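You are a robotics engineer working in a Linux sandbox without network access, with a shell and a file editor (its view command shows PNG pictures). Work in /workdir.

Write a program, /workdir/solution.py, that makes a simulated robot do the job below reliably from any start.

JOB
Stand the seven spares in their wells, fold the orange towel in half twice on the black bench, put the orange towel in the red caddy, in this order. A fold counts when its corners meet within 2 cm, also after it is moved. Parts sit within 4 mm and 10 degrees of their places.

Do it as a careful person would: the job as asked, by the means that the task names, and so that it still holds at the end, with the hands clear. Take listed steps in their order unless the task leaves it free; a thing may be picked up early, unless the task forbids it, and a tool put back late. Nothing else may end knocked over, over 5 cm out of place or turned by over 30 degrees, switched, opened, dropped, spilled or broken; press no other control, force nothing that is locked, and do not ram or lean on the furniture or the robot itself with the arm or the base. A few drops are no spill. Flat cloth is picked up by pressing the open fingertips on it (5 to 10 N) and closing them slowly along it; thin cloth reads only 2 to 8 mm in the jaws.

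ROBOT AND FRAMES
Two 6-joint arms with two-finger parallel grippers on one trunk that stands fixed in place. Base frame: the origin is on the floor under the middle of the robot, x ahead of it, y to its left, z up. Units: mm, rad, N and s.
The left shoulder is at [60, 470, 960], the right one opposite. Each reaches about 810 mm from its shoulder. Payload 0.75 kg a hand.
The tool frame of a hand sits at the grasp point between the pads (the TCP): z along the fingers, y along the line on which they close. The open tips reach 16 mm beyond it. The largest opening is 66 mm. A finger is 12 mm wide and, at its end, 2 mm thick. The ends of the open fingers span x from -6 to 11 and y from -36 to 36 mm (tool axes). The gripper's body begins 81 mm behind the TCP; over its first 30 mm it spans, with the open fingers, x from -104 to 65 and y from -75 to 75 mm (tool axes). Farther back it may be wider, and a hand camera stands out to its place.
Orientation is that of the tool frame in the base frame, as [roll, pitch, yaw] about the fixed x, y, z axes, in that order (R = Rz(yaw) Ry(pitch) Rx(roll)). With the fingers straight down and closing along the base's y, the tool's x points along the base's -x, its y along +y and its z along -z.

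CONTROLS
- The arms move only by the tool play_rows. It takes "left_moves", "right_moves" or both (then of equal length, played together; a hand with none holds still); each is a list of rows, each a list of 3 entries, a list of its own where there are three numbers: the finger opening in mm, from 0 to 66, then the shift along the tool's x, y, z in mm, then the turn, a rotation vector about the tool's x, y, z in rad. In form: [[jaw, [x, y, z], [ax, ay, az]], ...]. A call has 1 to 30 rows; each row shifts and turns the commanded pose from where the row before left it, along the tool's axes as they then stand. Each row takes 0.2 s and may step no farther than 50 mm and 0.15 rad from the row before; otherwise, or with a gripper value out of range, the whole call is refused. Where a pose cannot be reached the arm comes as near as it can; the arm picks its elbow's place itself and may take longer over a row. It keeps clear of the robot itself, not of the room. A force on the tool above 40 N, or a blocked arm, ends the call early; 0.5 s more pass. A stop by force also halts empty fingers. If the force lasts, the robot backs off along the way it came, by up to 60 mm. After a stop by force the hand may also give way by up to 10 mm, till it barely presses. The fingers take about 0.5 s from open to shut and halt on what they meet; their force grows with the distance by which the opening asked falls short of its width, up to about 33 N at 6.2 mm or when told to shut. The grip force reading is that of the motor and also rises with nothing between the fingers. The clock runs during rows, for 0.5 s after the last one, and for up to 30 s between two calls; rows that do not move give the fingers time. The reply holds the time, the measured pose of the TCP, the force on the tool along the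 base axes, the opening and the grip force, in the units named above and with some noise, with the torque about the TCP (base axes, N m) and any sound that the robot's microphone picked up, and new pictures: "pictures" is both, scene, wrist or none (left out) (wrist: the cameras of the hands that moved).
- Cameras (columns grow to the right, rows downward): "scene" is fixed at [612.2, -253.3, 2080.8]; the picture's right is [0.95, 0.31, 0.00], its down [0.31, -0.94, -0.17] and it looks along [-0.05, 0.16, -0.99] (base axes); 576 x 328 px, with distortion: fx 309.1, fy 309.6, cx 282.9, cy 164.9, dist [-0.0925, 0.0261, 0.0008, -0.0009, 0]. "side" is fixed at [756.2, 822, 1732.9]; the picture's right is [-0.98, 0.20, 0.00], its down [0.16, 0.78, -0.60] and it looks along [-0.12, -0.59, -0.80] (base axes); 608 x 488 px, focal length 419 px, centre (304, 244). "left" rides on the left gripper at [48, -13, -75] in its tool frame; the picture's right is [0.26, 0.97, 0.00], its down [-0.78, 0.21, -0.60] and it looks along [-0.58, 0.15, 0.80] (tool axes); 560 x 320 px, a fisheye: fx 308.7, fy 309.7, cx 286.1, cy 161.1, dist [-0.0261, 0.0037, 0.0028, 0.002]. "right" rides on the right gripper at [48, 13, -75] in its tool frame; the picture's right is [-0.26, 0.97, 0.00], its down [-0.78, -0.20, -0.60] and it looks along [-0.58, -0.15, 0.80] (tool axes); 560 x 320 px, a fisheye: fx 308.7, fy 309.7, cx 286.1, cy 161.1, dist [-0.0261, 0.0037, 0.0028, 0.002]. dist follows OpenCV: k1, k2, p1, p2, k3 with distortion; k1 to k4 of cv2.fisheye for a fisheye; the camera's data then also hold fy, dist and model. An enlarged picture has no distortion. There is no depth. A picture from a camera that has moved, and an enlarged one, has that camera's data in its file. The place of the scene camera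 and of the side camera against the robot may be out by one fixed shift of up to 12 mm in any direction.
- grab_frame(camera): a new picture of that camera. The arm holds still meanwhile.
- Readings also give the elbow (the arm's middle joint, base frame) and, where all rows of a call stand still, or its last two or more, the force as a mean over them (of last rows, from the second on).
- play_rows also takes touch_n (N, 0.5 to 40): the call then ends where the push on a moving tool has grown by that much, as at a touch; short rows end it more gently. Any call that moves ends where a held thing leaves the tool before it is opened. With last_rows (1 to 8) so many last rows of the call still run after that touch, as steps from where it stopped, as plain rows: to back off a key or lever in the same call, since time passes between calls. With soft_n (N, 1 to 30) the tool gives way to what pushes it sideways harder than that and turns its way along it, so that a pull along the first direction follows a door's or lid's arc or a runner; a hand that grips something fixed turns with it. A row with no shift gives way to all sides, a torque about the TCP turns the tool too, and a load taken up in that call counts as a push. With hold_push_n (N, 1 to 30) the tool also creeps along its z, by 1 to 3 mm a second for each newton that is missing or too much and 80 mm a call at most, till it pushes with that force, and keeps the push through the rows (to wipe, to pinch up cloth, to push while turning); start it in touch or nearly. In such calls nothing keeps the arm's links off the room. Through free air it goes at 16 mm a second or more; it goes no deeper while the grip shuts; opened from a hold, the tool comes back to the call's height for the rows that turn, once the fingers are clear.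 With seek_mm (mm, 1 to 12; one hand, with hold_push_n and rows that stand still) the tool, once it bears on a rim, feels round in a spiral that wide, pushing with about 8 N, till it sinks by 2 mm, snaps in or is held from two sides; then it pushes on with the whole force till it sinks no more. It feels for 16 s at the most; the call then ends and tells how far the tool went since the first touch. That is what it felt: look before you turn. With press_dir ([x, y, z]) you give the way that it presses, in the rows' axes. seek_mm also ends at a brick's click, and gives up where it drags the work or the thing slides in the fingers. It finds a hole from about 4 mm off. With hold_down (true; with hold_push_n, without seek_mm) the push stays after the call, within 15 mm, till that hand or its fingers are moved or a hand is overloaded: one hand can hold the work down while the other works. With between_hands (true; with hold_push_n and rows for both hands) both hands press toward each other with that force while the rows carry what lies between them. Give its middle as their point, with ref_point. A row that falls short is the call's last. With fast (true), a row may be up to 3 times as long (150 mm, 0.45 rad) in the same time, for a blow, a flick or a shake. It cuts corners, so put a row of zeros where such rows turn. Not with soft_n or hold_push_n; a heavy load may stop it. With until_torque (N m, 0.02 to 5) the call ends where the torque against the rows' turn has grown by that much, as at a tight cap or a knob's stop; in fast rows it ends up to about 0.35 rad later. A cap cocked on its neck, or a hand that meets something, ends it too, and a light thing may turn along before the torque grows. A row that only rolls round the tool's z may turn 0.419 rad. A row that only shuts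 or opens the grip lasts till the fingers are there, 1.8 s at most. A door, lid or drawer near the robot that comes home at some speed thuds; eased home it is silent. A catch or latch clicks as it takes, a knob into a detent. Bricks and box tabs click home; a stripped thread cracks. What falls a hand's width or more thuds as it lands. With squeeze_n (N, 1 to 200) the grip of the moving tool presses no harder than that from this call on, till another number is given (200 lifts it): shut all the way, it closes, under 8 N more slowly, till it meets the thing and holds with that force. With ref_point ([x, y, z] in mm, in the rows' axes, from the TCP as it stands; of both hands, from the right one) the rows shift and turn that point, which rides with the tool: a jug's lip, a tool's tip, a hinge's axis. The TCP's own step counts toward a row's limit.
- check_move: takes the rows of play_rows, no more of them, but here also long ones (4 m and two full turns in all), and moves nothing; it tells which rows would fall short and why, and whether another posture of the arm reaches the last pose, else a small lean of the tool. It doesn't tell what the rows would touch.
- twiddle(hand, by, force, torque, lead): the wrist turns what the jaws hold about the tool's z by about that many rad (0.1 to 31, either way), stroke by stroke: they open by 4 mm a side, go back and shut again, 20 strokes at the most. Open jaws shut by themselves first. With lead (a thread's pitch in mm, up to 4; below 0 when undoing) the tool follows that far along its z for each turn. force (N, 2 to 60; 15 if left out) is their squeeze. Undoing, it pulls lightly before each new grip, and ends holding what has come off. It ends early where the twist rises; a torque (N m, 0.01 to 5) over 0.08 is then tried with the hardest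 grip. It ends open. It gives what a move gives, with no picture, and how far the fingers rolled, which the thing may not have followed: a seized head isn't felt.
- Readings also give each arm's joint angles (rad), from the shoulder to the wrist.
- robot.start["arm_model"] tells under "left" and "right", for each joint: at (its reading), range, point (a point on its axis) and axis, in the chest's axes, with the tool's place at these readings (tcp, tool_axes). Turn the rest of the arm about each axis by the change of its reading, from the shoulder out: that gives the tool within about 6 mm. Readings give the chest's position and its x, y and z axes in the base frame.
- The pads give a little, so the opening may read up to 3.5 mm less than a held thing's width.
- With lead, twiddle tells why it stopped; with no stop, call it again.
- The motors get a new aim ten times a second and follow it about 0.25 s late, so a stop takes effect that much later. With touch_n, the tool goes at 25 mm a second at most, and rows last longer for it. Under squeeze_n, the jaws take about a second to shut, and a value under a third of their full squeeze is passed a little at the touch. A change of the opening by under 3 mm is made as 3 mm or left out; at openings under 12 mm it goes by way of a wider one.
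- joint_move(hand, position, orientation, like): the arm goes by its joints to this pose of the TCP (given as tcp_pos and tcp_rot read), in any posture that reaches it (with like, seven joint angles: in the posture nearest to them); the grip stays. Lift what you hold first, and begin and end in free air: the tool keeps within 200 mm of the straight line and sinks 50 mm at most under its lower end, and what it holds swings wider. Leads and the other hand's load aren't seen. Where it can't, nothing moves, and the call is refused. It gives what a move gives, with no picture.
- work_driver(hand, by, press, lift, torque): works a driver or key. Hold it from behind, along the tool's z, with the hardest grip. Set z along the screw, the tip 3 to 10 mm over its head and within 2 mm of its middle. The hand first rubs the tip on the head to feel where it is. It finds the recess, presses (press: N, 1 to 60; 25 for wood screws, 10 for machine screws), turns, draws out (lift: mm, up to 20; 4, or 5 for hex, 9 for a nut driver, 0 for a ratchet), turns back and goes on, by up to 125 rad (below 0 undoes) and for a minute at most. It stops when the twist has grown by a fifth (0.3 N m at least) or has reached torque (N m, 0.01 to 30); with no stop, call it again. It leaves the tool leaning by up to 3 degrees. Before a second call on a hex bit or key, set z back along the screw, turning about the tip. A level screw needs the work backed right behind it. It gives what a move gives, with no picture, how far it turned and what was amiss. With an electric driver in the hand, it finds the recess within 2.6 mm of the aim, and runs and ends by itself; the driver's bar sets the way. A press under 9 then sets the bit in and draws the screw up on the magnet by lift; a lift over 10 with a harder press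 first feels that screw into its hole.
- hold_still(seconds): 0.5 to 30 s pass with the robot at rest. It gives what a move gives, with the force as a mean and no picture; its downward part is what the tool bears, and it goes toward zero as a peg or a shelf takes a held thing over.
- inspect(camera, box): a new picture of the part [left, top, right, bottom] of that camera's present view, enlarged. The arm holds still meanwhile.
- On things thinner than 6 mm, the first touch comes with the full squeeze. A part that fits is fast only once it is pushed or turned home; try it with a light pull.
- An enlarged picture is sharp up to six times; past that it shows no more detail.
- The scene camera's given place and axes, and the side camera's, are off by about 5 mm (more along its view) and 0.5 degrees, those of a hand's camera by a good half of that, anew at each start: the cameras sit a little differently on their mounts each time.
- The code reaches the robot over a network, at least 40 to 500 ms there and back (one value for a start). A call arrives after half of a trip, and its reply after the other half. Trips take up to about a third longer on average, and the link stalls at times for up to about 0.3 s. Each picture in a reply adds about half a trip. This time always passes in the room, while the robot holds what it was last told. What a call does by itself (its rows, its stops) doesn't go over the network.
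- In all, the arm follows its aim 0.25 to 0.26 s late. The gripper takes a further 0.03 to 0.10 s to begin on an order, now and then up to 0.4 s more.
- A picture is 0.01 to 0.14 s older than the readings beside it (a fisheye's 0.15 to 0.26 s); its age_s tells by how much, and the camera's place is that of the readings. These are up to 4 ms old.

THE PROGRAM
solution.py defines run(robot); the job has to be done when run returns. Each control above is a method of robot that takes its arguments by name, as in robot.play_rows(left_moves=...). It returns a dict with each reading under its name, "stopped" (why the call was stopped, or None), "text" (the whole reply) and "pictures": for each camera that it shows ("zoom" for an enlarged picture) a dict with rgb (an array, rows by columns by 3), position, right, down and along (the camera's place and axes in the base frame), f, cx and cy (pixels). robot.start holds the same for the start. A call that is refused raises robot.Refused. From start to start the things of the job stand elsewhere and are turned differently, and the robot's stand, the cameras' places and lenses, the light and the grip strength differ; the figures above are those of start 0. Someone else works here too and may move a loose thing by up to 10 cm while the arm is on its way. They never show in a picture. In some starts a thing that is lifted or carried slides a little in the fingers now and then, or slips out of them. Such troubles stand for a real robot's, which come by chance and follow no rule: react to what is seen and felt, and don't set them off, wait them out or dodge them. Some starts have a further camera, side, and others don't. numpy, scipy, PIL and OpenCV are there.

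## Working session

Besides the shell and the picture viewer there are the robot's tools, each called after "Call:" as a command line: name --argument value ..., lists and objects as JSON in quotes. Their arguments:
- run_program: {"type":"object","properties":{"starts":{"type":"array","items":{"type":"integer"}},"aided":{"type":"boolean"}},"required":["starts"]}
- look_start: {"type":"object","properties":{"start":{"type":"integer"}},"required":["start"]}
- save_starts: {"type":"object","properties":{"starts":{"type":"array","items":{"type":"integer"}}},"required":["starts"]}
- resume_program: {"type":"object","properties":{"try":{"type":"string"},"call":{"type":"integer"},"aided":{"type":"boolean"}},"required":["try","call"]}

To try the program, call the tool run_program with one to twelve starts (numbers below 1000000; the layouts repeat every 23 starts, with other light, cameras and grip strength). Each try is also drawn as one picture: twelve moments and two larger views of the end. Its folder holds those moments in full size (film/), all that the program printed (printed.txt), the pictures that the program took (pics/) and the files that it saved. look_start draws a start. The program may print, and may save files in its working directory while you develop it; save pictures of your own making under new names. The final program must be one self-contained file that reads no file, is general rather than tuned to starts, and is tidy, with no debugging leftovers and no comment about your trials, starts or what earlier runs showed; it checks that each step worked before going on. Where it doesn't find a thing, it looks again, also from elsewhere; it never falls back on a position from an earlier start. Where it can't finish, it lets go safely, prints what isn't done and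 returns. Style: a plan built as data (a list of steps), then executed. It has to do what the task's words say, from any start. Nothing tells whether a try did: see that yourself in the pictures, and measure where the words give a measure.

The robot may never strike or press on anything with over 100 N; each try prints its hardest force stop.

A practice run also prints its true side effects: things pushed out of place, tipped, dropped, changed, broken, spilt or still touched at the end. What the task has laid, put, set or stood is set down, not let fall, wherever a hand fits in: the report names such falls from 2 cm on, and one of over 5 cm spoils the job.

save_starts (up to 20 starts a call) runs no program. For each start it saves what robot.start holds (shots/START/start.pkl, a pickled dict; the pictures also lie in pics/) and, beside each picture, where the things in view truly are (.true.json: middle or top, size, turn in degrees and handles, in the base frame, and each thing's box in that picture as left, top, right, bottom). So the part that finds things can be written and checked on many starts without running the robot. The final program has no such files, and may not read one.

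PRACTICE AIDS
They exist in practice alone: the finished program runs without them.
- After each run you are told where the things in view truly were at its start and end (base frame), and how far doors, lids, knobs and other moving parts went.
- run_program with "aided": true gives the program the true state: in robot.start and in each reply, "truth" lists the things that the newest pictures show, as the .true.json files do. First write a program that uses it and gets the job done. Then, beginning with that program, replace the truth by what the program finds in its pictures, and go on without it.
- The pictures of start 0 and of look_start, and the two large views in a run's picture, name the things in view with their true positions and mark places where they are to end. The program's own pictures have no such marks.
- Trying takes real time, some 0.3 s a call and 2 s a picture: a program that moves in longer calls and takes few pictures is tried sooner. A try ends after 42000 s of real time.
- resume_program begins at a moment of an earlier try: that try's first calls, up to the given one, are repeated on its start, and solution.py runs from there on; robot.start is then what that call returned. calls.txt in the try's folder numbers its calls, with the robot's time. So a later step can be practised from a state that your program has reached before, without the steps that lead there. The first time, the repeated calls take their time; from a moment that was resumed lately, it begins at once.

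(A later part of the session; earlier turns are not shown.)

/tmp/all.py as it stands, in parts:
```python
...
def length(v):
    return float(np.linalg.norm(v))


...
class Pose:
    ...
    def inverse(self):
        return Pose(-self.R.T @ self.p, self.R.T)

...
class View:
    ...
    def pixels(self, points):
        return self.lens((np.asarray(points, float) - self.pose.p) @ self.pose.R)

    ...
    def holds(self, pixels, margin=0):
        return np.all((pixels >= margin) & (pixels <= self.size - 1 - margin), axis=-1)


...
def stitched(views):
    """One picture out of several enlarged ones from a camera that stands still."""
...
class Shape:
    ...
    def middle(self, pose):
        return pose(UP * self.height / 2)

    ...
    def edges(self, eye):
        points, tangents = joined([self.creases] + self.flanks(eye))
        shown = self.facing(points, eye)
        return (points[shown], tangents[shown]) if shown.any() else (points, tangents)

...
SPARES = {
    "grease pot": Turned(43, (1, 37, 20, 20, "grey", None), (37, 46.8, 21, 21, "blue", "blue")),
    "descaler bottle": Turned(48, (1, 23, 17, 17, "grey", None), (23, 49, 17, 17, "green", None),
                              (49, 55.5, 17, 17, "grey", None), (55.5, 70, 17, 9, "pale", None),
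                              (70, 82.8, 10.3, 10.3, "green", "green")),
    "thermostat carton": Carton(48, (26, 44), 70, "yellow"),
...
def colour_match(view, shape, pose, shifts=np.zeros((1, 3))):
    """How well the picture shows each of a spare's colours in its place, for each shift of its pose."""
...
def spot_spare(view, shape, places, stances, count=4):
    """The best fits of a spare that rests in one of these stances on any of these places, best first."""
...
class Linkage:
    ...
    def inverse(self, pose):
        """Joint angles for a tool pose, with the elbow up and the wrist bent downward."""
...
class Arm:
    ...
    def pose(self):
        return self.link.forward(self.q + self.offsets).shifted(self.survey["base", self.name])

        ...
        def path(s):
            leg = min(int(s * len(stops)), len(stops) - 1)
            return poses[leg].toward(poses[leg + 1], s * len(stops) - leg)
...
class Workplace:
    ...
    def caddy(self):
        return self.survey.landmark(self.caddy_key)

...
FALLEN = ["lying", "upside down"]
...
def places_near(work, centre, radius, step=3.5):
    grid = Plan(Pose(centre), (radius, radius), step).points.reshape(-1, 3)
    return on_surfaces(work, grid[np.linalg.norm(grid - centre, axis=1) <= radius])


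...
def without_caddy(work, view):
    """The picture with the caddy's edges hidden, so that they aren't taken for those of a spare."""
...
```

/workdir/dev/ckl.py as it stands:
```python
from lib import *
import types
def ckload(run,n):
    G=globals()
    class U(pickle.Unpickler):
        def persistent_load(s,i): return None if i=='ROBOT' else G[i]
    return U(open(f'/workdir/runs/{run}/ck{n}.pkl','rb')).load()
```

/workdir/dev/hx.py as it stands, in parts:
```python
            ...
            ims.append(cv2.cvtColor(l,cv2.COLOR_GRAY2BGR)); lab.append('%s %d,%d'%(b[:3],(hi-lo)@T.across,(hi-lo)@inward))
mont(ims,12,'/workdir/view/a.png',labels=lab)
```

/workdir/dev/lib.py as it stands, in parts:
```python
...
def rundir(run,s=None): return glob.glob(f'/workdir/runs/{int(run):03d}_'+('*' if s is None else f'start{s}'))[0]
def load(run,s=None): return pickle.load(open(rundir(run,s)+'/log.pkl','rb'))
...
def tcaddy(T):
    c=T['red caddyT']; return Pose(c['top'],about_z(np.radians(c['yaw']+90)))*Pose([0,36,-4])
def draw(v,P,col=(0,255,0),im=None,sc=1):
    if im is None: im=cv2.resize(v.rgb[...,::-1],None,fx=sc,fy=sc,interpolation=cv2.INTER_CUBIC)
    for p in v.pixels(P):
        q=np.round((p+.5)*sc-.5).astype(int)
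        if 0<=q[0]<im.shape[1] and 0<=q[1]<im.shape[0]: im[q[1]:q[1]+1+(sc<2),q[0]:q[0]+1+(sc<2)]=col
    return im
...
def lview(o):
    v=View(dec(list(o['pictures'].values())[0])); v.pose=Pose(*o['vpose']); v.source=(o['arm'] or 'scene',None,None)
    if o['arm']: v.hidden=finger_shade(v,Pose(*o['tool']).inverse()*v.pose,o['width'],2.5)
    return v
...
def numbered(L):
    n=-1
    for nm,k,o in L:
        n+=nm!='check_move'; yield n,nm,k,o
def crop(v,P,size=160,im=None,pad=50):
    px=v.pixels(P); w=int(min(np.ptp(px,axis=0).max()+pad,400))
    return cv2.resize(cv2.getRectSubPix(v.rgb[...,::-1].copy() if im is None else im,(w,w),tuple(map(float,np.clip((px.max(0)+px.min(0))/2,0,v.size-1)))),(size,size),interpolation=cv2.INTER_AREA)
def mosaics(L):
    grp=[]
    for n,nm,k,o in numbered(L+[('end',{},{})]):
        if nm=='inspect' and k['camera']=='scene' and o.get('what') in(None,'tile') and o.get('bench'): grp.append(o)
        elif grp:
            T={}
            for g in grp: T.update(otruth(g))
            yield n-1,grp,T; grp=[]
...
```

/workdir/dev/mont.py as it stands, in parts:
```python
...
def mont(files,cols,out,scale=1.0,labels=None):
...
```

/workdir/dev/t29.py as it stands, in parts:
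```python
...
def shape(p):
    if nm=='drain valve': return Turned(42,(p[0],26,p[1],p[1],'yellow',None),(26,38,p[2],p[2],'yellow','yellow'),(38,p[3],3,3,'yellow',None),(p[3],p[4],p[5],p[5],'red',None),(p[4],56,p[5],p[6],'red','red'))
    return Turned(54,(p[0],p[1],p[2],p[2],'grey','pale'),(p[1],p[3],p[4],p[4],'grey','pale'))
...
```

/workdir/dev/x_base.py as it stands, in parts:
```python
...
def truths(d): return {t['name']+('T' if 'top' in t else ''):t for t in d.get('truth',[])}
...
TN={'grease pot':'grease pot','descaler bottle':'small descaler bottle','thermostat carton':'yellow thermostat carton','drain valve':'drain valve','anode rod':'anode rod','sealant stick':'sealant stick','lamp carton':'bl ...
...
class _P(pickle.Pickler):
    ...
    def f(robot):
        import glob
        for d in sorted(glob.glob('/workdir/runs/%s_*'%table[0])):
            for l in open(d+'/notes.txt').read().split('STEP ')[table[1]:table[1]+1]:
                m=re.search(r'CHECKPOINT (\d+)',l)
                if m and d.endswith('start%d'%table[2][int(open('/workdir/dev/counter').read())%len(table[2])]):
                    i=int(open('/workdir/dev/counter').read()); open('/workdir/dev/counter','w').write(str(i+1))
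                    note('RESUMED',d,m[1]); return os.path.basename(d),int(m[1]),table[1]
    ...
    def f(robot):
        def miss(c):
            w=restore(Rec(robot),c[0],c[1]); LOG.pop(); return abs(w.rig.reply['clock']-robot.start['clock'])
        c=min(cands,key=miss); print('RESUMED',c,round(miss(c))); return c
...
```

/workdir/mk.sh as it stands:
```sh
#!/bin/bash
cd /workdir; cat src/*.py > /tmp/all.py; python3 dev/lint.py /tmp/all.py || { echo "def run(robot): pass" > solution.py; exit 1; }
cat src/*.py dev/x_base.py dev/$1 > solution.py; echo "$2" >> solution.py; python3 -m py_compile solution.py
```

```bash
cd /workdir/dev && cat > t104.py <<'E'
from ckl import *
run,s,ck,name=sys.argv[1],int(sys.argv[2]),int(sys.argv[3]),sys.argv[4]
L=load(run,s); w=ckload(os.path.basename(rundir(run,s)),ck); shape=SPARES[name]
t=truths(L)[TN[name]]; c=np.array(t['centre'])+(w.caddy.p-tcaddy(truths(L)).p); print(t['centre'],t['yaw'],t['tilt'],c,w.bench)
V=[]
for n,g,T in mosaics(L):
    if n>ck and len(g)>6: V.append((n,stitched([lview(o) for o in g]))); break
V+=[(n,lview(o)) for n,nm,k,o in numbered(L) if V[0][0]<n<V[0][0]+14 and o.get('arm')]
ims=[];lab=[]
for n,v in V:
    if not v.holds(v.pixels(c),5): continue
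    fits=spot_spare(without_caddy(w,v),shape,places_near(w,c,30),FALLEN)
    print(n,[(round(f.likeness,2),round(f.score,2),round(float(colour_match(v,shape,f.pose)[0]),2),round(f.share,2),round(length(shape.middle(f.pose)-c))) for f in fits[:3]])
    P=c+45*np.array([[1,1,0],[-1,-1,0]]); ims.append(crop(v,P,300,pad=20)); lab.append(str(n))
    if fits: f=fits[0]; ims.append(crop(v,P,300,draw(v,f.pose(shape.edges(f.pose.inverse()(v.pose.p))[0])),pad=20)); lab.append('')
mont(ims,4,'/workdir/view/a.png',labels=lab)
E
python3 t104.py 156 480 75 "descaler bottle"
```

```text
[462.0, 512.0, 769.0] -112.0 91 [462.08 507.07 770.55] 750.5484834001459
106 [(0.36, 0.37, 1.01, 1.0, 2), (0.36, 0.38, 1.0, 1.0, 2), (0.36, 0.38, 1.0, 1.0, 2)]
108 [(0.38, 0.45, 0.89, 1.0, 2), (0.37, 0.44, 0.89, 1.0, 2), (0.37, 0.43, 0.88, 1.0, 2)]
110 [(0.3, 0.33, 0.93, 0.66, 2), (0.29, 0.32, 0.93, 0.66, 2), (0.22, 0.26, 0.88, 0.66, 3)]
112 [(0.4, 0.43, 0.96, 1.0, 2), (0.39, 0.43, 0.96, 1.0, 2), (0.39, 0.42, 0.95, 1.0, 2)]
114 [(0.24, 0.51, 0.71, 0.4, 3), (0.23, 0.51, 0.68, 0.4, 3), (0.21, 0.43, 0.7, 0.43, 3)]
```

View /workdir/view/a.png

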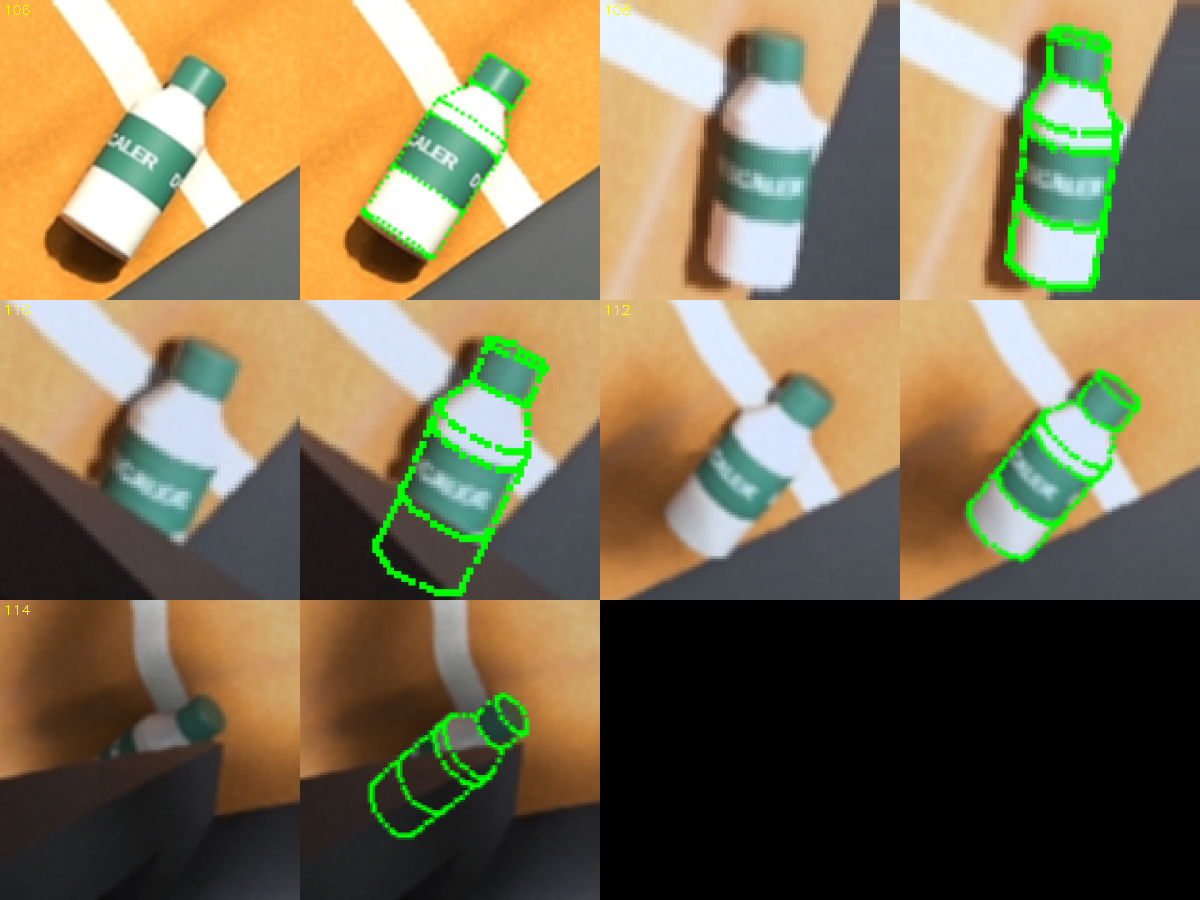

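```bash
cd /workdir; ls; wc -l src/*; cat r.sh; cat dev/final.py
```

```text
__pycache__
dev
f.sh
g.sh
m.sh
mk.sh
n.sh
o.sh
pics
r.sh
runs
shots
solution.py
src
start0
v.sh
view
w.sh
z.sh
    19 src/00_head.py
   173 src/10_geometry.py
   147 src/20_edges.py
   103 src/30_caddy.py
   148 src/35_spares.py
   156 src/37_spotting.py
   186 src/38_cloth.py
    43 src/40_fingers.py
    62 src/50_kinematics.py
   127 src/60_survey.py
   312 src/70_rig.py
   155 src/80_scene.py
   168 src/82_stock.py
   146 src/84_hops.py
   324 src/86_handling.py
   202 src/88_cloth_handling.py
   331 src/90_towel.py
    63 src/95_plan.py
  2865 total
#!/bin/bash
cd /workdir; ./mk.sh y7.py "TRIES=2;SHOW=2;peek=lambda w,arm,rad=70:rad>=100 and show(w,arm.pose(UP*16),max(rad,150));$1" && wc -l solution.py
import ast,glob,re,sys
s=''.join(open(f).read() for f in sorted(glob.glob('/workdir/src/*.py')))
L=s.split('\n'); drop=set()
def dbg(v):
    if isinstance(v,ast.IfExp): v=v.body
    return isinstance(v,ast.Call) and getattr(v.func,'id','') in('note','tag','show','peek')
for n in ast.walk(ast.parse(s)):
    if isinstance(n,ast.Expr) and dbg(n.value): drop|=set(range(n.lineno-1,n.end_lineno))
    if isinstance(n,ast.If) and not n.orelse and all(isinstance(b,ast.Expr) and dbg(b.value) for b in n.body): drop|=set(range(n.lineno-1,n.end_lineno))
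out='\n'.join(l for i,l in enumerate(L) if i not in drop).rstrip()+'\n'
assert not re.search(r'\b(note|tag|show|peek)\(',out)
open('/workdir/solution.py','w').write(out); print(len(out.split('\n')),'lines')
```

```bash
cd /workdir; cat src/82_stock.py
```

```text
# ---------------------------------------------------------------- taking stock

ARM_REACH = 830.0
FALLEN = ["lying", "upside down"]


def seat_of(caddy, name):
    return caddy * Pose(at_height(well_mouth(name), CADDY_FLOOR))


def on_surfaces(work, points):
    """The points dropped onto what lies under them: the bench, the towel, the caddy's floor or its rack."""
    points, local = np.array(points, float), work.caddy.inverse()(points)[..., :2]
    in_well = np.any([np.linalg.norm(local - well_mouth(name)[:2], axis=-1) < 6 for name in WELLS], axis=0)
    in_caddy = np.where((local[..., 1] > RACK_EDGE) & ~in_well, RACK_TOP, CADDY_FLOOR)
    points[..., 2] = work.bench + np.where(np.all(np.abs(local) < CADDY_HALF, axis=-1), in_caddy,
                                           CLOTH * (work.towel.depth(points) > 0))
    return points


def places_near(work, centre, radius, step=3.5):
    grid = Plan(Pose(centre), (radius, radius), step).points.reshape(-1, 3)
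    return on_surfaces(work, grid[np.linalg.norm(grid - centre, axis=1) <= radius])


def places_in_reach(work, step):
    places = places_near(work, work.top.middle, length(BENCH_SIZE) / 2 + 60, step)
    nearest = np.min([arm.radius(places) for arm in work.arms], axis=0)
    return places[(work.top.depth(places) > -35) & (nearest < ARM_REACH)]


def look_over(work, points):
    """An overhead picture of these points and of what stands on them, with the arms out of the way."""
    work.rig.park(*work.rig.arms)
    points = np.atleast_2d(points)
    return work.rig.overview(np.concatenate([points + [x, y, z] for x, y in 30 * CORNER_SIGNS for z in (0, 90)]))


def without_caddy(work, view):
    """The picture with the caddy's edges hidden, so that they aren't taken for those of a spare."""
    view, caddy = copy.copy(view), work.caddy
    view.hidden = np.array(getattr(view, "hidden", np.zeros(view.rgb.shape[:2], np.uint8)))
    points, tangents = caddy_edges(caddy.inverse()(view.pose.p))
    starts, ends = (np.round(view.pixels(caddy(points + step * tangents))).astype(int) for step in (-3, 3))
    widths = np.ceil(2.5 * view.focal[0] / np.linalg.norm(caddy(points) - view.pose.p, axis=1)).astype(int)
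    for start, end, width in zip(*(column[view.holds(starts, -30)].tolist() for column in (starts, ends, widths))):
        cv2.line(view.hidden, start, end, 1, width)
    return view


def search_spare(work, view, name, places):
    """Fits of a spare as it is expected and, unless that is plain, on these places; weighed by how likely they are."""
    shape, view, fits = SPARES[name], without_caddy(work, view), []
    if name in work.spares:
        fits.append(refit_spare(view, shape, work.spares[name], 4.0))
        fits[0].likeness *= 1.1
    for stances, odds in ((["standing"], 1.0), (FALLEN, 0.8 if name in work.verified else 0.6)):
        if not likeliest(vacant(work, name, fits), 0.55 * odds):
            for fit in spot_spare(view, shape, places, stances, 4 + len(places) // 10000):
                misses = sum(other == name and length(shape.middle(fit.pose) - place) < 20 for other, place in work.misses)
                strayed = name not in work.verified and on_surfaces(work, fit.pose.p)[2] > work.bench
                overhang = np.clip(-work.top.depth(shape.middle(fit.pose)) / 8, 0, 3)
                fit.likeness *= odds * 0.7 ** (misses + strayed + overhang)
                fits.append(fit)
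    return fits


def vacant(work, name, fits):
    """Those fits of a spare that don't lie where another one is."""
    taken = [SPARES[other].middle(pose) for other, pose in work.spares.items() if other != name]
    return [fit for fit in fits if all(length((SPARES[name].middle(fit.pose) - place)[:2]) > 15 for place in taken)]


def recognise(work, view, name, places, least=LIKELY):
    """Notes where a picture shows a spare, and returns its fit or None."""
    best = likeliest(vacant(work, name, search_spare(work, view, name, places)), least)
    if best:
        work.spares[name] = nearest_twin(SPARES[name], best.pose, work.spares.get(name, best.pose))
    return best


def give_up_place(work, name, why):
    """Stops believing that a spare is where it was seen."""
    work.misses.append((name, SPARES[name].middle(work.spares.pop(name))))
    raise Mishap(why)


def likeliest(fits, least):
    return max((fit for fit in fits if fit.likeness >= least), key=lambda fit: fit.likeness, default=None)


def best_together(fits):
    """Of each spare's fits, the one that makes all spares most likely together, with no two in one place."""
    names, spots, table = list(fits), [], {}
    for row, name in enumerate(names):
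        for fit in sorted(fits[name], key=lambda fit: -fit.likeness):
            spots.append(SPARES[name].middle(fit.pose)[:2])
            table.setdefault((row, next(i for i, spot in enumerate(spots) if length(spot - spots[-1]) < 24)), fit)
    gains = np.zeros((len(names), len(spots)))
    for cell, fit in table.items():
        gains[cell] = math.sqrt(fit.likeness)
    return {names[cell[0]]: table[cell] for cell in zip(*linear_sum_assignment(-gains)) if cell in table}


def forget_unverified(work):
    work.spares = {name: pose for name, pose in work.spares.items() if name in work.verified}


def find_missing(work):
    """Searches all of the bench from overhead for the spares whose places aren't known for sure."""
    forget_unverified(work)
    view, places, fits = look_over(work, places_in_reach(work, 40.0)), places_in_reach(work, 4.0), {}
    for name in SPARES:
        if name not in work.spares:
            least = LIKELY * min(0.8 + 0.3 * sum(other == name for other, _ in work.misses), 1.8)
            fits[name] = [fit for fit in vacant(work, name, search_spare(work, view, name, places)) if fit.likeness >= least]
    for name, fit in best_together(fits).items():
        note("found", name, (fit.likeness, fit.pose))
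        work.spares[name] = fit.pose


def take_stock(work):
    """Looks from overhead where the caddy and the towel are, and the spares that aren't in their wells yet."""
    check_caddy(work)
    find_towel(work)
    work.spares.update({name: seat_of(work.caddy, name) for name in work.seated})
    expected = {name: SPARES[name].middle(pose) for name, pose in work.spares.items() if name not in work.seated}
    if expected:
        view = look_over(work, on_surfaces(work, list(expected.values())))
        for name, place in expected.items():
            if not recognise(work, view, name, places_near(work, place, 15)):
                note("stock", name, None)
                del work.spares[name]
    if len(work.spares) < len(SPARES):
        find_missing(work)


def sweep_views(work):
    """Pictures of the bench from the hands' cameras, one after another, each with the point that it looks at."""
    for arm in work.arms:
        work.rig.park(*[other for other in work.rig.arms if other is not arm])
        middle = heading(work.top.middle - arm.link.shoulder)
        for swing, radius in itertools.product(np.arange(-1.2, 1.3, 0.4), (380, 640)):
            target = at_height(arm.link.shoulder + radius * level(middle + swing), work.bench)
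            pose = aimed(arm, target + 340 * UP - 130 * arm.outward(target), target)
            if work.top.depth(target) > -60 and arm.ease(pose) > 0 and in_free_air(work, arm, pose):
                work.rig.swing(arm, pose, rest=2)
                yield work.rig.look(arm), target


def search_from_hands(work, name):
    """Looks for a spare with the hands' cameras, from several places over the bench."""
    forget_unverified(work)
    places, fits = places_in_reach(work, 4.0), []
    for view, target in sweep_views(work):
        fits += vacant(work, name, search_spare(work, view, name, places[np.linalg.norm(places - target, axis=1) < 220]))
        if likeliest(fits, 2.2 * LIKELY):
            break
    best = likeliest(fits, 1.2 * LIKELY)
    note("sweep", name, best and (best.likeness, best.pose))
    if not best:
        work.misses.clear()
        raise Mishap(f"the {name} was not found")
    work.spares[name] = best.pose
    work.verified.add(name)
    find_missing(work)
```

```bash
cd /workdir; cat src/90_towel.py; cat src/95_plan.py
```

```text
# ---------------------------------------------------------------- folding and stowing the towel

OPEN_TOWEL, HALF_TOWEL, QUARTER_TOWEL = (400.0, 260.0), (395.0, 124.0), (200.0, 129.0)
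# The stops of both pinched ends: their way from the robot, their height, and their part of the hands' roll.
LAY_ENDS = ((-175, 155, 0), (-90, 70, 0.5), (-22, 14, 1), (0, 8, 1), (25, 25, 1), (0, 150, 0))
# The stops of the left and of the right far corner: its way from the near corner across and inward, its height, and its turn.
LAY_CORNERS = (((200, 20, 55, 0), (140, 8, 95, 0), (95, 0, 65, 0), (60, -2, 18, 0)),
               ((200, 90, 60, 0.4), (140, 50, 110, 0), (85, 12, 70, 0), (36, 0, 18, 0)))
# The stops of the hand that stows the towel: its way along the caddy, its height, and its roll.
LAY_IN_CADDY = ((110, 305, CARRY_ROLL), (190, 200, CARRY_ROLL), (205, 160, 0.2), (140, 90, 0.5), (50, 25, 0.6), (0, 14, 0.6),
                (-48, 30, 0.1), (-48, 130, 0))
LEAD = 7.0  # how far toward the right end the upper half is to lie, as the second fold makes it stand out at the left one
# By the number of hands at work: the clamp's inset, the pitch that holds the fold up, and the aim beyond and aside of the end.
SECOND_FOLD = {2: (GRIP_INSET, 0.0, 0, 2), 1: (48.0, 0.04, 8, 7)}


def lies_as(towel, size, leeway=1.0):
    """Whether the towel's outline is a neat rectangle of about this length and width."""
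    return max(abs(towel.length - size[0]) / 22, *np.abs(towel.widths - size[1]) / 20, towel.misfit / 1500) < leeway


def folding_place(work):
    """Where on the bench the middle of the first fold is to lie: between the arms and clear of the caddy."""
    top, between = work.top, np.mean([arm.link.shoulder for arm in work.arms], axis=0)
    place = at_height(between + 400 * top.across, work.bench)
    place += top.across * max((top.corners[0] - place) @ top.across + 180, 0)
    return place + top.along * max(between[1] + 10 - place[1], np.max((caddy_corners(work.caddy) - place) @ top.along) + 245)


def towel_ends(work):
    """For each end of the towel, the arm that works there, its near and its far corner, and the way inward from there."""
    towel = work.towel
    return [(work.arms[0], towel.corners[[3, 2]], -towel.along), (work.arms[-1], towel.corners[:2], towel.along)]


def needed_pull(work):
    """How far the open towel has to come toward the robot for its middle line to be within easy reach."""
    def ease(pull):
        return min(pressing_ease(work, arm, corners.mean(axis=0) + PINCH_FROM_END * inward - pull * work.towel.across, inward)
                   for arm, corners, inward in towel_ends(work))

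    pulls = range(0, max(int(work.top.depth(work.towel.corners).min()) - 20, 1), 10)
    return max(pulls, key=lambda pull: min(ease(pull), 0.15)) if ease(0) < 0.02 else 0


def drag_into_the_clear(work):
    """Slides the open towel along its diagonals to where a lone hand reaches its corners and keeps off the robot's stand."""
    arm, towel = work.arms[0], work.towel
    rim, diagonals = np.concatenate([np.linspace(*side, 8) for side in towel.sides()]), unit(towel.corners[2:] - towel.middle)

    def cost(travels):
        shift = travels @ diagonals
        off_stand = np.linalg.norm(np.maximum(np.abs(rim + shift) - np.abs(arm.link.shoulder) - STAND, 0)[:, :2], axis=1)
        lacks = 85 - off_stand, arm.radius(rim + shift) - 650, 10 - work.top.depth(rim + shift)
        return np.abs(travels).sum() + 5 * max(np.max(lacks), -shift @ work.top.along, 0)

    travels = min(itertools.product(range(-240, 241, 30), repeat=2), key=cost)
    note("drag", travels)
    for shift in sorted((travel * way for travel, way in zip(travels, diagonals) if travel), key=lambda way: -way @ towel.along):
        slide_cloth(work, {arm: (outermost(work.towel.spots, shift) - 40 * unit(shift) + CLOTH * UP, shift)})
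        find_towel(work)


def smooth_ends(work, pull):
    """Draws the open towel flat, and on by pull: by its near edge or, where the bench has little room there, by its far one."""
    def strokes_at(edge):
        for arm, corners, inward in ends:
            span = corners[edge] - corners[1 - edge]
            way, hidden = unit(span - span @ inward * inward), max(OPEN_TOWEL[1] - length(span), 0)
            point, travel = corners[edge] - 22 * way + 40 * inward + CLOTH * UP, hidden + abs(pull) + 18
            yield arm, (point, (travel + min(work.top.depth(point + travel * way) - 10, 0)) * way)

    ends = [(arm, find_corners(work.towel.view, end_borders(corners, inward), CLOTH, 30), inward)
            for arm, corners, inward in towel_ends(work)]
    cramped = not pull and min(work.top.depth(corners[1]) for _, corners, _ in ends) < OPEN_TOWEL[1] + 15
    in_reach = all(pressing_ease(work, arm, point + shift, arm.outward(point)) > 0 for arm, (point, shift) in strokes_at(1))
    strokes = list(strokes_at(int(cramped and in_reach)))
    note("spread", pull, cramped, in_reach)
    for first in range(0, len(strokes), len(work.arms)):
        slide_cloth(work, dict(strokes[first:first + len(work.arms)]))
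    find_towel(work)


def check_halves(work, ends):
    """Looks whether each hand has pinched the towel's middle line, and notes how to aim the next time if not."""
    errors = {arm.name: imbalance(work, arm, unit(far - near), inward) for arm, (near, far), inward in ends}
    note("imbalance", *errors.values())
    work.pinch_trim.update({hand: np.clip(error / 4, -3, 3) for hand, error in errors.items()})
    if max(map(abs, errors.values())) > 11 + work.attempt:
        raise Mishap("the fingers hold the towel off its middle")


def halve_by_ends(work):
    """Lifts both ends of the towel by their middles, so that the halves hang together, and lays them down away from the robot."""
    rig, across, ends, routes = work.rig, work.top.across, towel_ends(work), {}
    holds = [sight_corners(work, arm, end_borders(corners, inward), CLOTH).mean(axis=0) + PINCH_FROM_END * inward
             for arm, corners, inward in ends]
    for (arm, _, inward), hold, sign in zip(ends, holds, (-1, 1)):
        facing = sign * work.top.along
        place = folding_place(work) - facing * (length(holds[0] - holds[1]) / 2 + 5)
        routes[arm] = first_in_reach(arm, (
            [tips_at(hold + rise, inward, 0, pitch) for rise in (CLOTH * UP, 170 * UP - 25 * across - 3 * inward)]
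            + [tips_at(place + ahead * across + height * UP, facing, sign * min(roll * part, roll), pitch)
               for ahead, height, part in LAY_ENDS]
            for pitch in free_pitches(work, hold + CLOTH * UP, inward) for roll in np.arange(0.6, -0.41, -0.1)))
    pinch(work, {arm: route[0].shifted(work.pinch_trim[arm.name] * across) for arm, route in routes.items()})
    check_halves(work, ends)
    rig.lines({arm: route[1:2] for arm, route in routes.items()})
    rig.lines({arm: route[2:3] for arm, route in routes.items()})
    show(work, work.towel.middle, 300)
    rig.lines({arm: route[3:-2] for arm, route in routes.items()}, touching=True)
    rig.grip(list(routes), 20.0)
    rig.lines({arm: route[-2:] for arm, route in routes.items()})
    find_towel(work)


def turn_corner_over(work, sign, stops):
    """Pinches the far corner at the towel's left (-1) or right (1) end, unless it is folded, and lays it on the near one."""
    rig, arm, spots, top = work.rig, work.arms[0], work.towel.spots, work.top
    other, near, far = (outermost(spots, ahead * top.across + sign * inward * top.along)
                        for ahead, inward in ((-1, 1), (-1, -1), (2, -1)))
    if length(far - near) < 0.75 * OPEN_TOWEL[1]:
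        return
    inward, across = unit(other - near), sign * np.cross(unit(other - near), UP)
    bisector = unit(spots[np.linalg.norm(spots - far, axis=1) < 45].mean(axis=0) - far)
    side, end = (about_z(angle) @ bisector for angle in (-sign * math.pi / 4, sign * math.pi / 4))
    far, = sight_corners(work, arm, end_borders((far + 60 * end, far), side, 60)[1:], CLOTH)
    pinch(work, {arm: rolled(arm, far + 20 * side + 12 * end + CLOTH * UP, side, 0, 0)})
    route = [rolled(arm, near + ahead * across + back * inward + height * UP, about_z(sign * yaw) @ inward, 0, 0)
             for ahead, back, height, yaw in (*stops, *np.add(stops[-1], [(-30, 0, 12, 0), (-30, 0, 112, 0)]))]
    for pose in route[:-2]:
        rig.line(arm, pose, 70.0, touching=True)
    rig.grip([arm], 24.0)
    rig.lines({arm: route[-2:]})
    find_towel(work)


def smooth_towel(work):
    """Makes the open towel lie flat and within reach, and notes how far from each end its first stripe lies."""
    if abs(work.towel.length - OPEN_TOWEL[0]) > 30 or work.towel.widths.min() < 170:
        raise Unfinished("the towel doesn't lie open")
    if work.one_handed:
        drag_into_the_clear(work)
    smooth_ends(work, needed_pull(work))
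    if not lies_as(work.towel, OPEN_TOWEL, 1 + work.attempt / 3):
        raise Mishap("the towel doesn't lie flat")
    work.hems = [np.ptp(border_and_stripe(work.towel.view, corners[0], inward, work.towel.across, CLOTH))
                 for _, corners, inward in towel_ends(work)]
    note("hems", work.hems)


def fold_along(work):
    """Smooths the towel and halves it: both ends at once, or corner by corner where only one hand reaches it."""
    find_towel(work)
    if lies_as(work.towel, HALF_TOWEL, 2):
        return
    if not work.turned_corners:
        smooth_towel(work)
    if work.one_handed:
        for sign, stops in zip((-1, 1), LAY_CORNERS):
            turn_corner_over(work, sign, stops)
            work.turned_corners = True
    else:
        halve_by_ends(work)
    if not lies_as(work.towel, HALF_TOWEL, 2):
        raise Mishap("the towel's long edges don't meet")


def mismatches(work):
    """Looks how far the upper corner at each end of the halved towel falls short of the lower one: across and along."""
    find_towel(work)
    view, across = work.towel.view, work.towel.across
    for (_, corners, inward), hem in zip(towel_ends(work), work.hems):
        corner = find_corners(view, end_borders((corners[0], corners[0] + 60 * across), inward, 45)[::2], 2 * CLOTH, 25)[0]
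        short = uncovered(view, corner, inward, across)
        border, stripe = border_and_stripe(view, corner + short * across, inward, across, 2 * CLOTH)
        yield short, 1.25 * (stripe - hem - border)


def match_corners(work):
    """Slides the upper layer of the halved towel till its corners lie on the lower ones."""
    for strokes in range(5):
        (left_across, left_along), (right_across, right_along) = mismatches(work)
        note("mismatch", left_across, left_along, right_across, right_along)
        errors = [(left_across, max(left_along - LEAD, 0)), (right_across, max(right_along, 0) + max(LEAD - left_along, 0))]
        (short, inside), (arm, corners, inward) = max(zip(errors, towel_ends(work)), key=lambda end: length(end[0]))
        if math.hypot(short, inside) < 4 + strokes:
            break
        error = short * work.towel.across + inside * inward
        slide_cloth(work, {arm: (corners[0] + error + 22 * (work.towel.across + inward) + 2 * CLOTH * UP, -error)})


def fold_across(work):
    """Takes the halved towel by its left end, draws it straight and lays that end on the other."""
    rig, arm = work.rig, work.arms[0]
    find_towel(work)
    towel, along, across = work.towel, work.towel.along, work.towel.across
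    if lies_as(towel, QUARTER_TOWEL):
        return
    if not lies_as(towel, HALF_TOWEL, 2):
        raise Unfinished("the towel doesn't lie in half")
    near, far = sight_corners(work, arm, end_borders(towel.corners[[3, 2]], -along), 2 * CLOTH)
    inset, more_pitch, beyond, aside = SECOND_FOLD[len(work.arms)]
    grip, pitch = scoop(work, arm, near, far, -along, inset)
    depth, inset, pitch = -grip @ along - beyond, grip @ across + aside, max(pitch, 0)
    room = np.max((caddy_corners(work.caddy) - towel.corners[0]) @ along) + 210
    drag = along * max(room, 0 if work.one_handed else 20 - towel.corners[0, 1], 30)
    rig.line(arm, rolled(arm, near + grip + drag + 22 * across + 20 * UP, across, -0.7, pitch), 90.0)
    peek(work, arm, 300)
    corners = towel.corners[:2] + drag
    view = rig.zoom(np.vstack([corners, corners + 90 * along]), margin=50)
    near = find_corners(view, end_borders(corners, along), 2 * CLOTH, 40)[0]
    work.lower_end, end = near, near + inset * across
    route = first_in_reach(arm, (
        [tips_at(end + back * along + height * UP, across, roll, pitch + more) for back, height, roll in (
            (290, 100, -0.3), (200, 175, 0.1), (110, 105, 0.25), (depth + 20, 42, lean), (depth + 3, 20, 0),
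            (-25, 36, 0), (0, 140, 0))]
        for more in np.arange(more_pitch, 0.6, 0.04) for lean in (0.6, 0.5, 0.4, 0.3, 0.2)))
    rig.lines({arm: route[:3]})
    rig.lines({arm: route[3:5]}, 60.0, touching=True)
    note("laid", depth, inset, arm.pose.p - route[4].p, arm.width)
    peek(work, arm, 100)
    rig.grip([arm], 36.0)
    rig.line(arm, route[5], 40.0)
    rig.line(arm, route[6])
    find_towel(work)
    if not lies_as(work.towel, QUARTER_TOWEL):
        raise Mishap("the towel's ends don't meet")


def in_caddy(work):
    """Whether all of the towel lies in the caddy's compartment."""
    corners = work.caddy.inverse()(work.towel.corners)[:, :2]
    return bool(np.all((corners > -CADDY_HALF - 4) & (corners < [CADDY_HALF[0] + 4, RACK_EDGE + 4])))


def open_corner(work):
    """The corner of the folded towel's outline at which its four corners meet, and the ways along and across from there."""
    towel = work.towel
    pointing = work.caddy.R @ [-1, 1, 0] if in_caddy(work) else -towel.along - towel.across
    corner = outermost(towel.corners, pointing) + UP * CADDY_FLOOR * in_caddy(work)
    return corner, *(axis * np.sign(axis @ (towel.middle - corner)) for axis in (towel.along, towel.across))


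def stagger(work):
    """Looks by how much layers stand out beyond others at the folded towel's open end."""
    find_towel(work)
    corner, inward, aside = open_corner(work)
    border, stripe = border_and_stripe(work.towel.view, corner, inward, aside, 4 * CLOTH)
    lower = border if in_caddy(work) else (work.lower_end - corner) @ inward
    note("stagger", stripe - work.hems[0] - border, lower - border)
    return max(stripe - work.hems[0], lower) - border


def pat_corner(work):
    """Pats down the layers that a push has raised at the folded towel's open corner."""
    corner, inward, aside = open_corner(work)
    poke(work, rack_arm(work), corner + 14 * aside, inward, (14, 60), (14, 20))
    note("patted", stagger(work))


def square_corners(work, *allowances):
    """Pushes in layers that stand out at the folded towel's open end: once, and deeper, for each allowance that they pass."""
    arm, excess, pushes = rack_arm(work), stagger(work), 0
    while pushes < len(allowances) and excess > allowances[pushes]:
        corner, inward, aside = open_corner(work)
        corner = sight_corners(work, arm, end_borders((corner, corner + aside * work.towel.widths.mean()), inward), 4 * CLOTH)[0]
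        poke(work, arm, corner + 16 * aside, inward, (-20, 5), (min(excess - 1, 13) + 8 * min(pushes, 1), 5))
        excess, pushes = stagger(work), pushes + 1
    if excess > 19:
        raise Mishap("the towel's corners don't meet")
    if pushes and in_caddy(work):
        pat_corner(work)


def stowing_route(work, arm):
    """Poses that bring the hanging towel over the caddy, lay it down toward the robot and draw the fingers off it.

    Also returns how much more the hand has to pitch when it lays the towel down, in order to reach that far.
    """
    back, pitch = (105, 0.15) if work.one_handed else (75, 0)
    ahead, facing, end = work.caddy.R[:, 0], -work.caddy.R[:, 1], work.caddy([-back, 20 - GRIP_INSET, CADDY_FLOOR])

    def least_pitched(x, height, roll):
        for more in np.arange(0, 0.5, 0.02):
            with contextlib.suppress(Mishap):
                return rolled(arm, end + x * ahead + height * UP, facing, roll, pitch + more)
        raise Unfinished("the caddy is out of reach")

    route = list(itertools.starmap(least_pitched, LAY_IN_CADDY))
    return route, math.asin(route[5].R[:, 2] @ facing) - pitch


def stow_towel(work):
    """Takes the folded towel by its open end, carries it over the spares and lays it in the caddy the same way up."""
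    rig, arm = work.rig, rack_arm(work)
    check_caddy(work)
    find_towel(work)
    towel, along, across = work.towel, work.towel.along, work.towel.across
    if not lies_as(towel, QUARTER_TOWEL):
        raise Unfinished("the towel isn't folded")
    if in_caddy(work):
        return
    route, pitch = stowing_route(work, arm)
    near, far = sight_corners(work, arm, end_borders(towel.corners[:2], along), 4 * CLOTH)
    grip = near + scoop(work, arm, near, far, along, GRIP_INSET, pitch)[0]
    rig.lines({arm: [rolled(arm, grip + ahead * along + height * UP, across, roll, pitch) for ahead, height, roll in
                     ((10, 30, 0.7), (80, 150, CARRY_ROLL), (80, 215, CARRY_ROLL))]}, 70.0)
    rig.follow({arm: arm.swing_to(rolled(arm, grip - 40 * along + 310 * UP, across, CARRY_ROLL, pitch), route[0])}, 110.0)
    peek(work, arm, 200)
    rig.lines({arm: route[1:4]}, 70.0)
    rig.lines({arm: route[4:6]}, 70.0, touching=True)
    peek(work, arm, 170)
    rig.grip([arm], 44.0)
    peek(work, arm, 170)
    rig.line(arm, route[6], 50.0)
    rig.line(arm, route[7])
    find_towel(work)
    if not (in_caddy(work) and lies_as(work.towel, QUARTER_TOWEL)):
        raise Mishap("the towel doesn't lie folded in the caddy")


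def lower_towel(work, arms):
    """Brings the hands that hold the towel down to the caddy's floor, if they are over it, or else to the free bench."""
    middle = np.mean([arm.pose.p for arm in arms], axis=0)
    drop = middle[2] - work.bench - 50
    aside = at_height(folding_place(work) - middle, 0) * (work.caddy.inverse()(middle)[1] > RACK_EDGE - 40)
    if drop > 20:
        work.rig.lines({arm: [arm.goal.shifted(aside), arm.goal.shifted(aside - UP * drop)] for arm in arms}, touching=True)


# ---------------------------------------------------------------- the plan

TRIES = 10
Step = collections.namedtuple("Step", "what action arguments", defaults=[()])

PLAN = [
    Step("find the red caddy", find_caddy),
    Step("find the bench and the towel", find_bench),
    Step("calibrate the arms by the caddy", calibrate_arms),
    *[Step(f"stand the {name} in its well", seat_spare, (name,)) for name in SPARES],
    Step("check that all spares stand in their wells", check_seats),
    Step("fold the towel in half along its length", fold_along),
    Step("match the halved towel's corners", match_corners),
    Step("fold the towel in half across", fold_across),
    Step("square the towel's corners", square_corners, (10, 10, 11)),
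    Step("put the towel in the caddy", stow_towel),
    Step("square the towel's corners in the caddy", square_corners, (14.7, 14.7)),
    Step("check that the spares still stand in their wells", check_spares_stayed),
]


def free_hands(work):
    """Puts down what is held, opens the hands and lifts them clear."""
    holding = [arm for arm in work.arms if arm.least_width]
    if holding and work.held:
        lay_aside(work)
    elif holding:
        lower_towel(work, holding)
    work.held = None
    for arm in work.arms:
        if arm.jaw < arm.width + 3:
            work.rig.grip([arm], min(max(arm.width + 2 * FINGER_GAP, 30), OPEN), 2)
    for arm in work.arms:
        rise(work, arm)


def carry_out(work, step):
    """Does a step; after a mishap, frees the hands and tries it again."""
    for work.attempt in range(TRIES):
        try:
            if work.attempt:
                free_hands(work)
            return step.action(work, *step.arguments)
        except (Mishap, ValueError, cv2.error, work.rig.robot.Refused) as mishap:
            note("MISHAP", step.what, mishap)
            print(f"While trying to {step.what}: {mishap}")
    raise Unfinished(f"it went wrong {TRIES} times")


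def run(robot):
    work = Workplace(robot)
    for index, step in enumerate(PLAN):
        try:
            carry_out(work, step)
        except Unfinished as reason:
            with contextlib.suppress(Unfinished, Mishap, robot.Refused):
                free_hands(work)
                work.rig.park(*work.rig.arms)
            print(f"Stopped: {reason}. Not done: {'; '.join(step.what for step in PLAN[index:])}.")
            return
    print("The job is done.")
```

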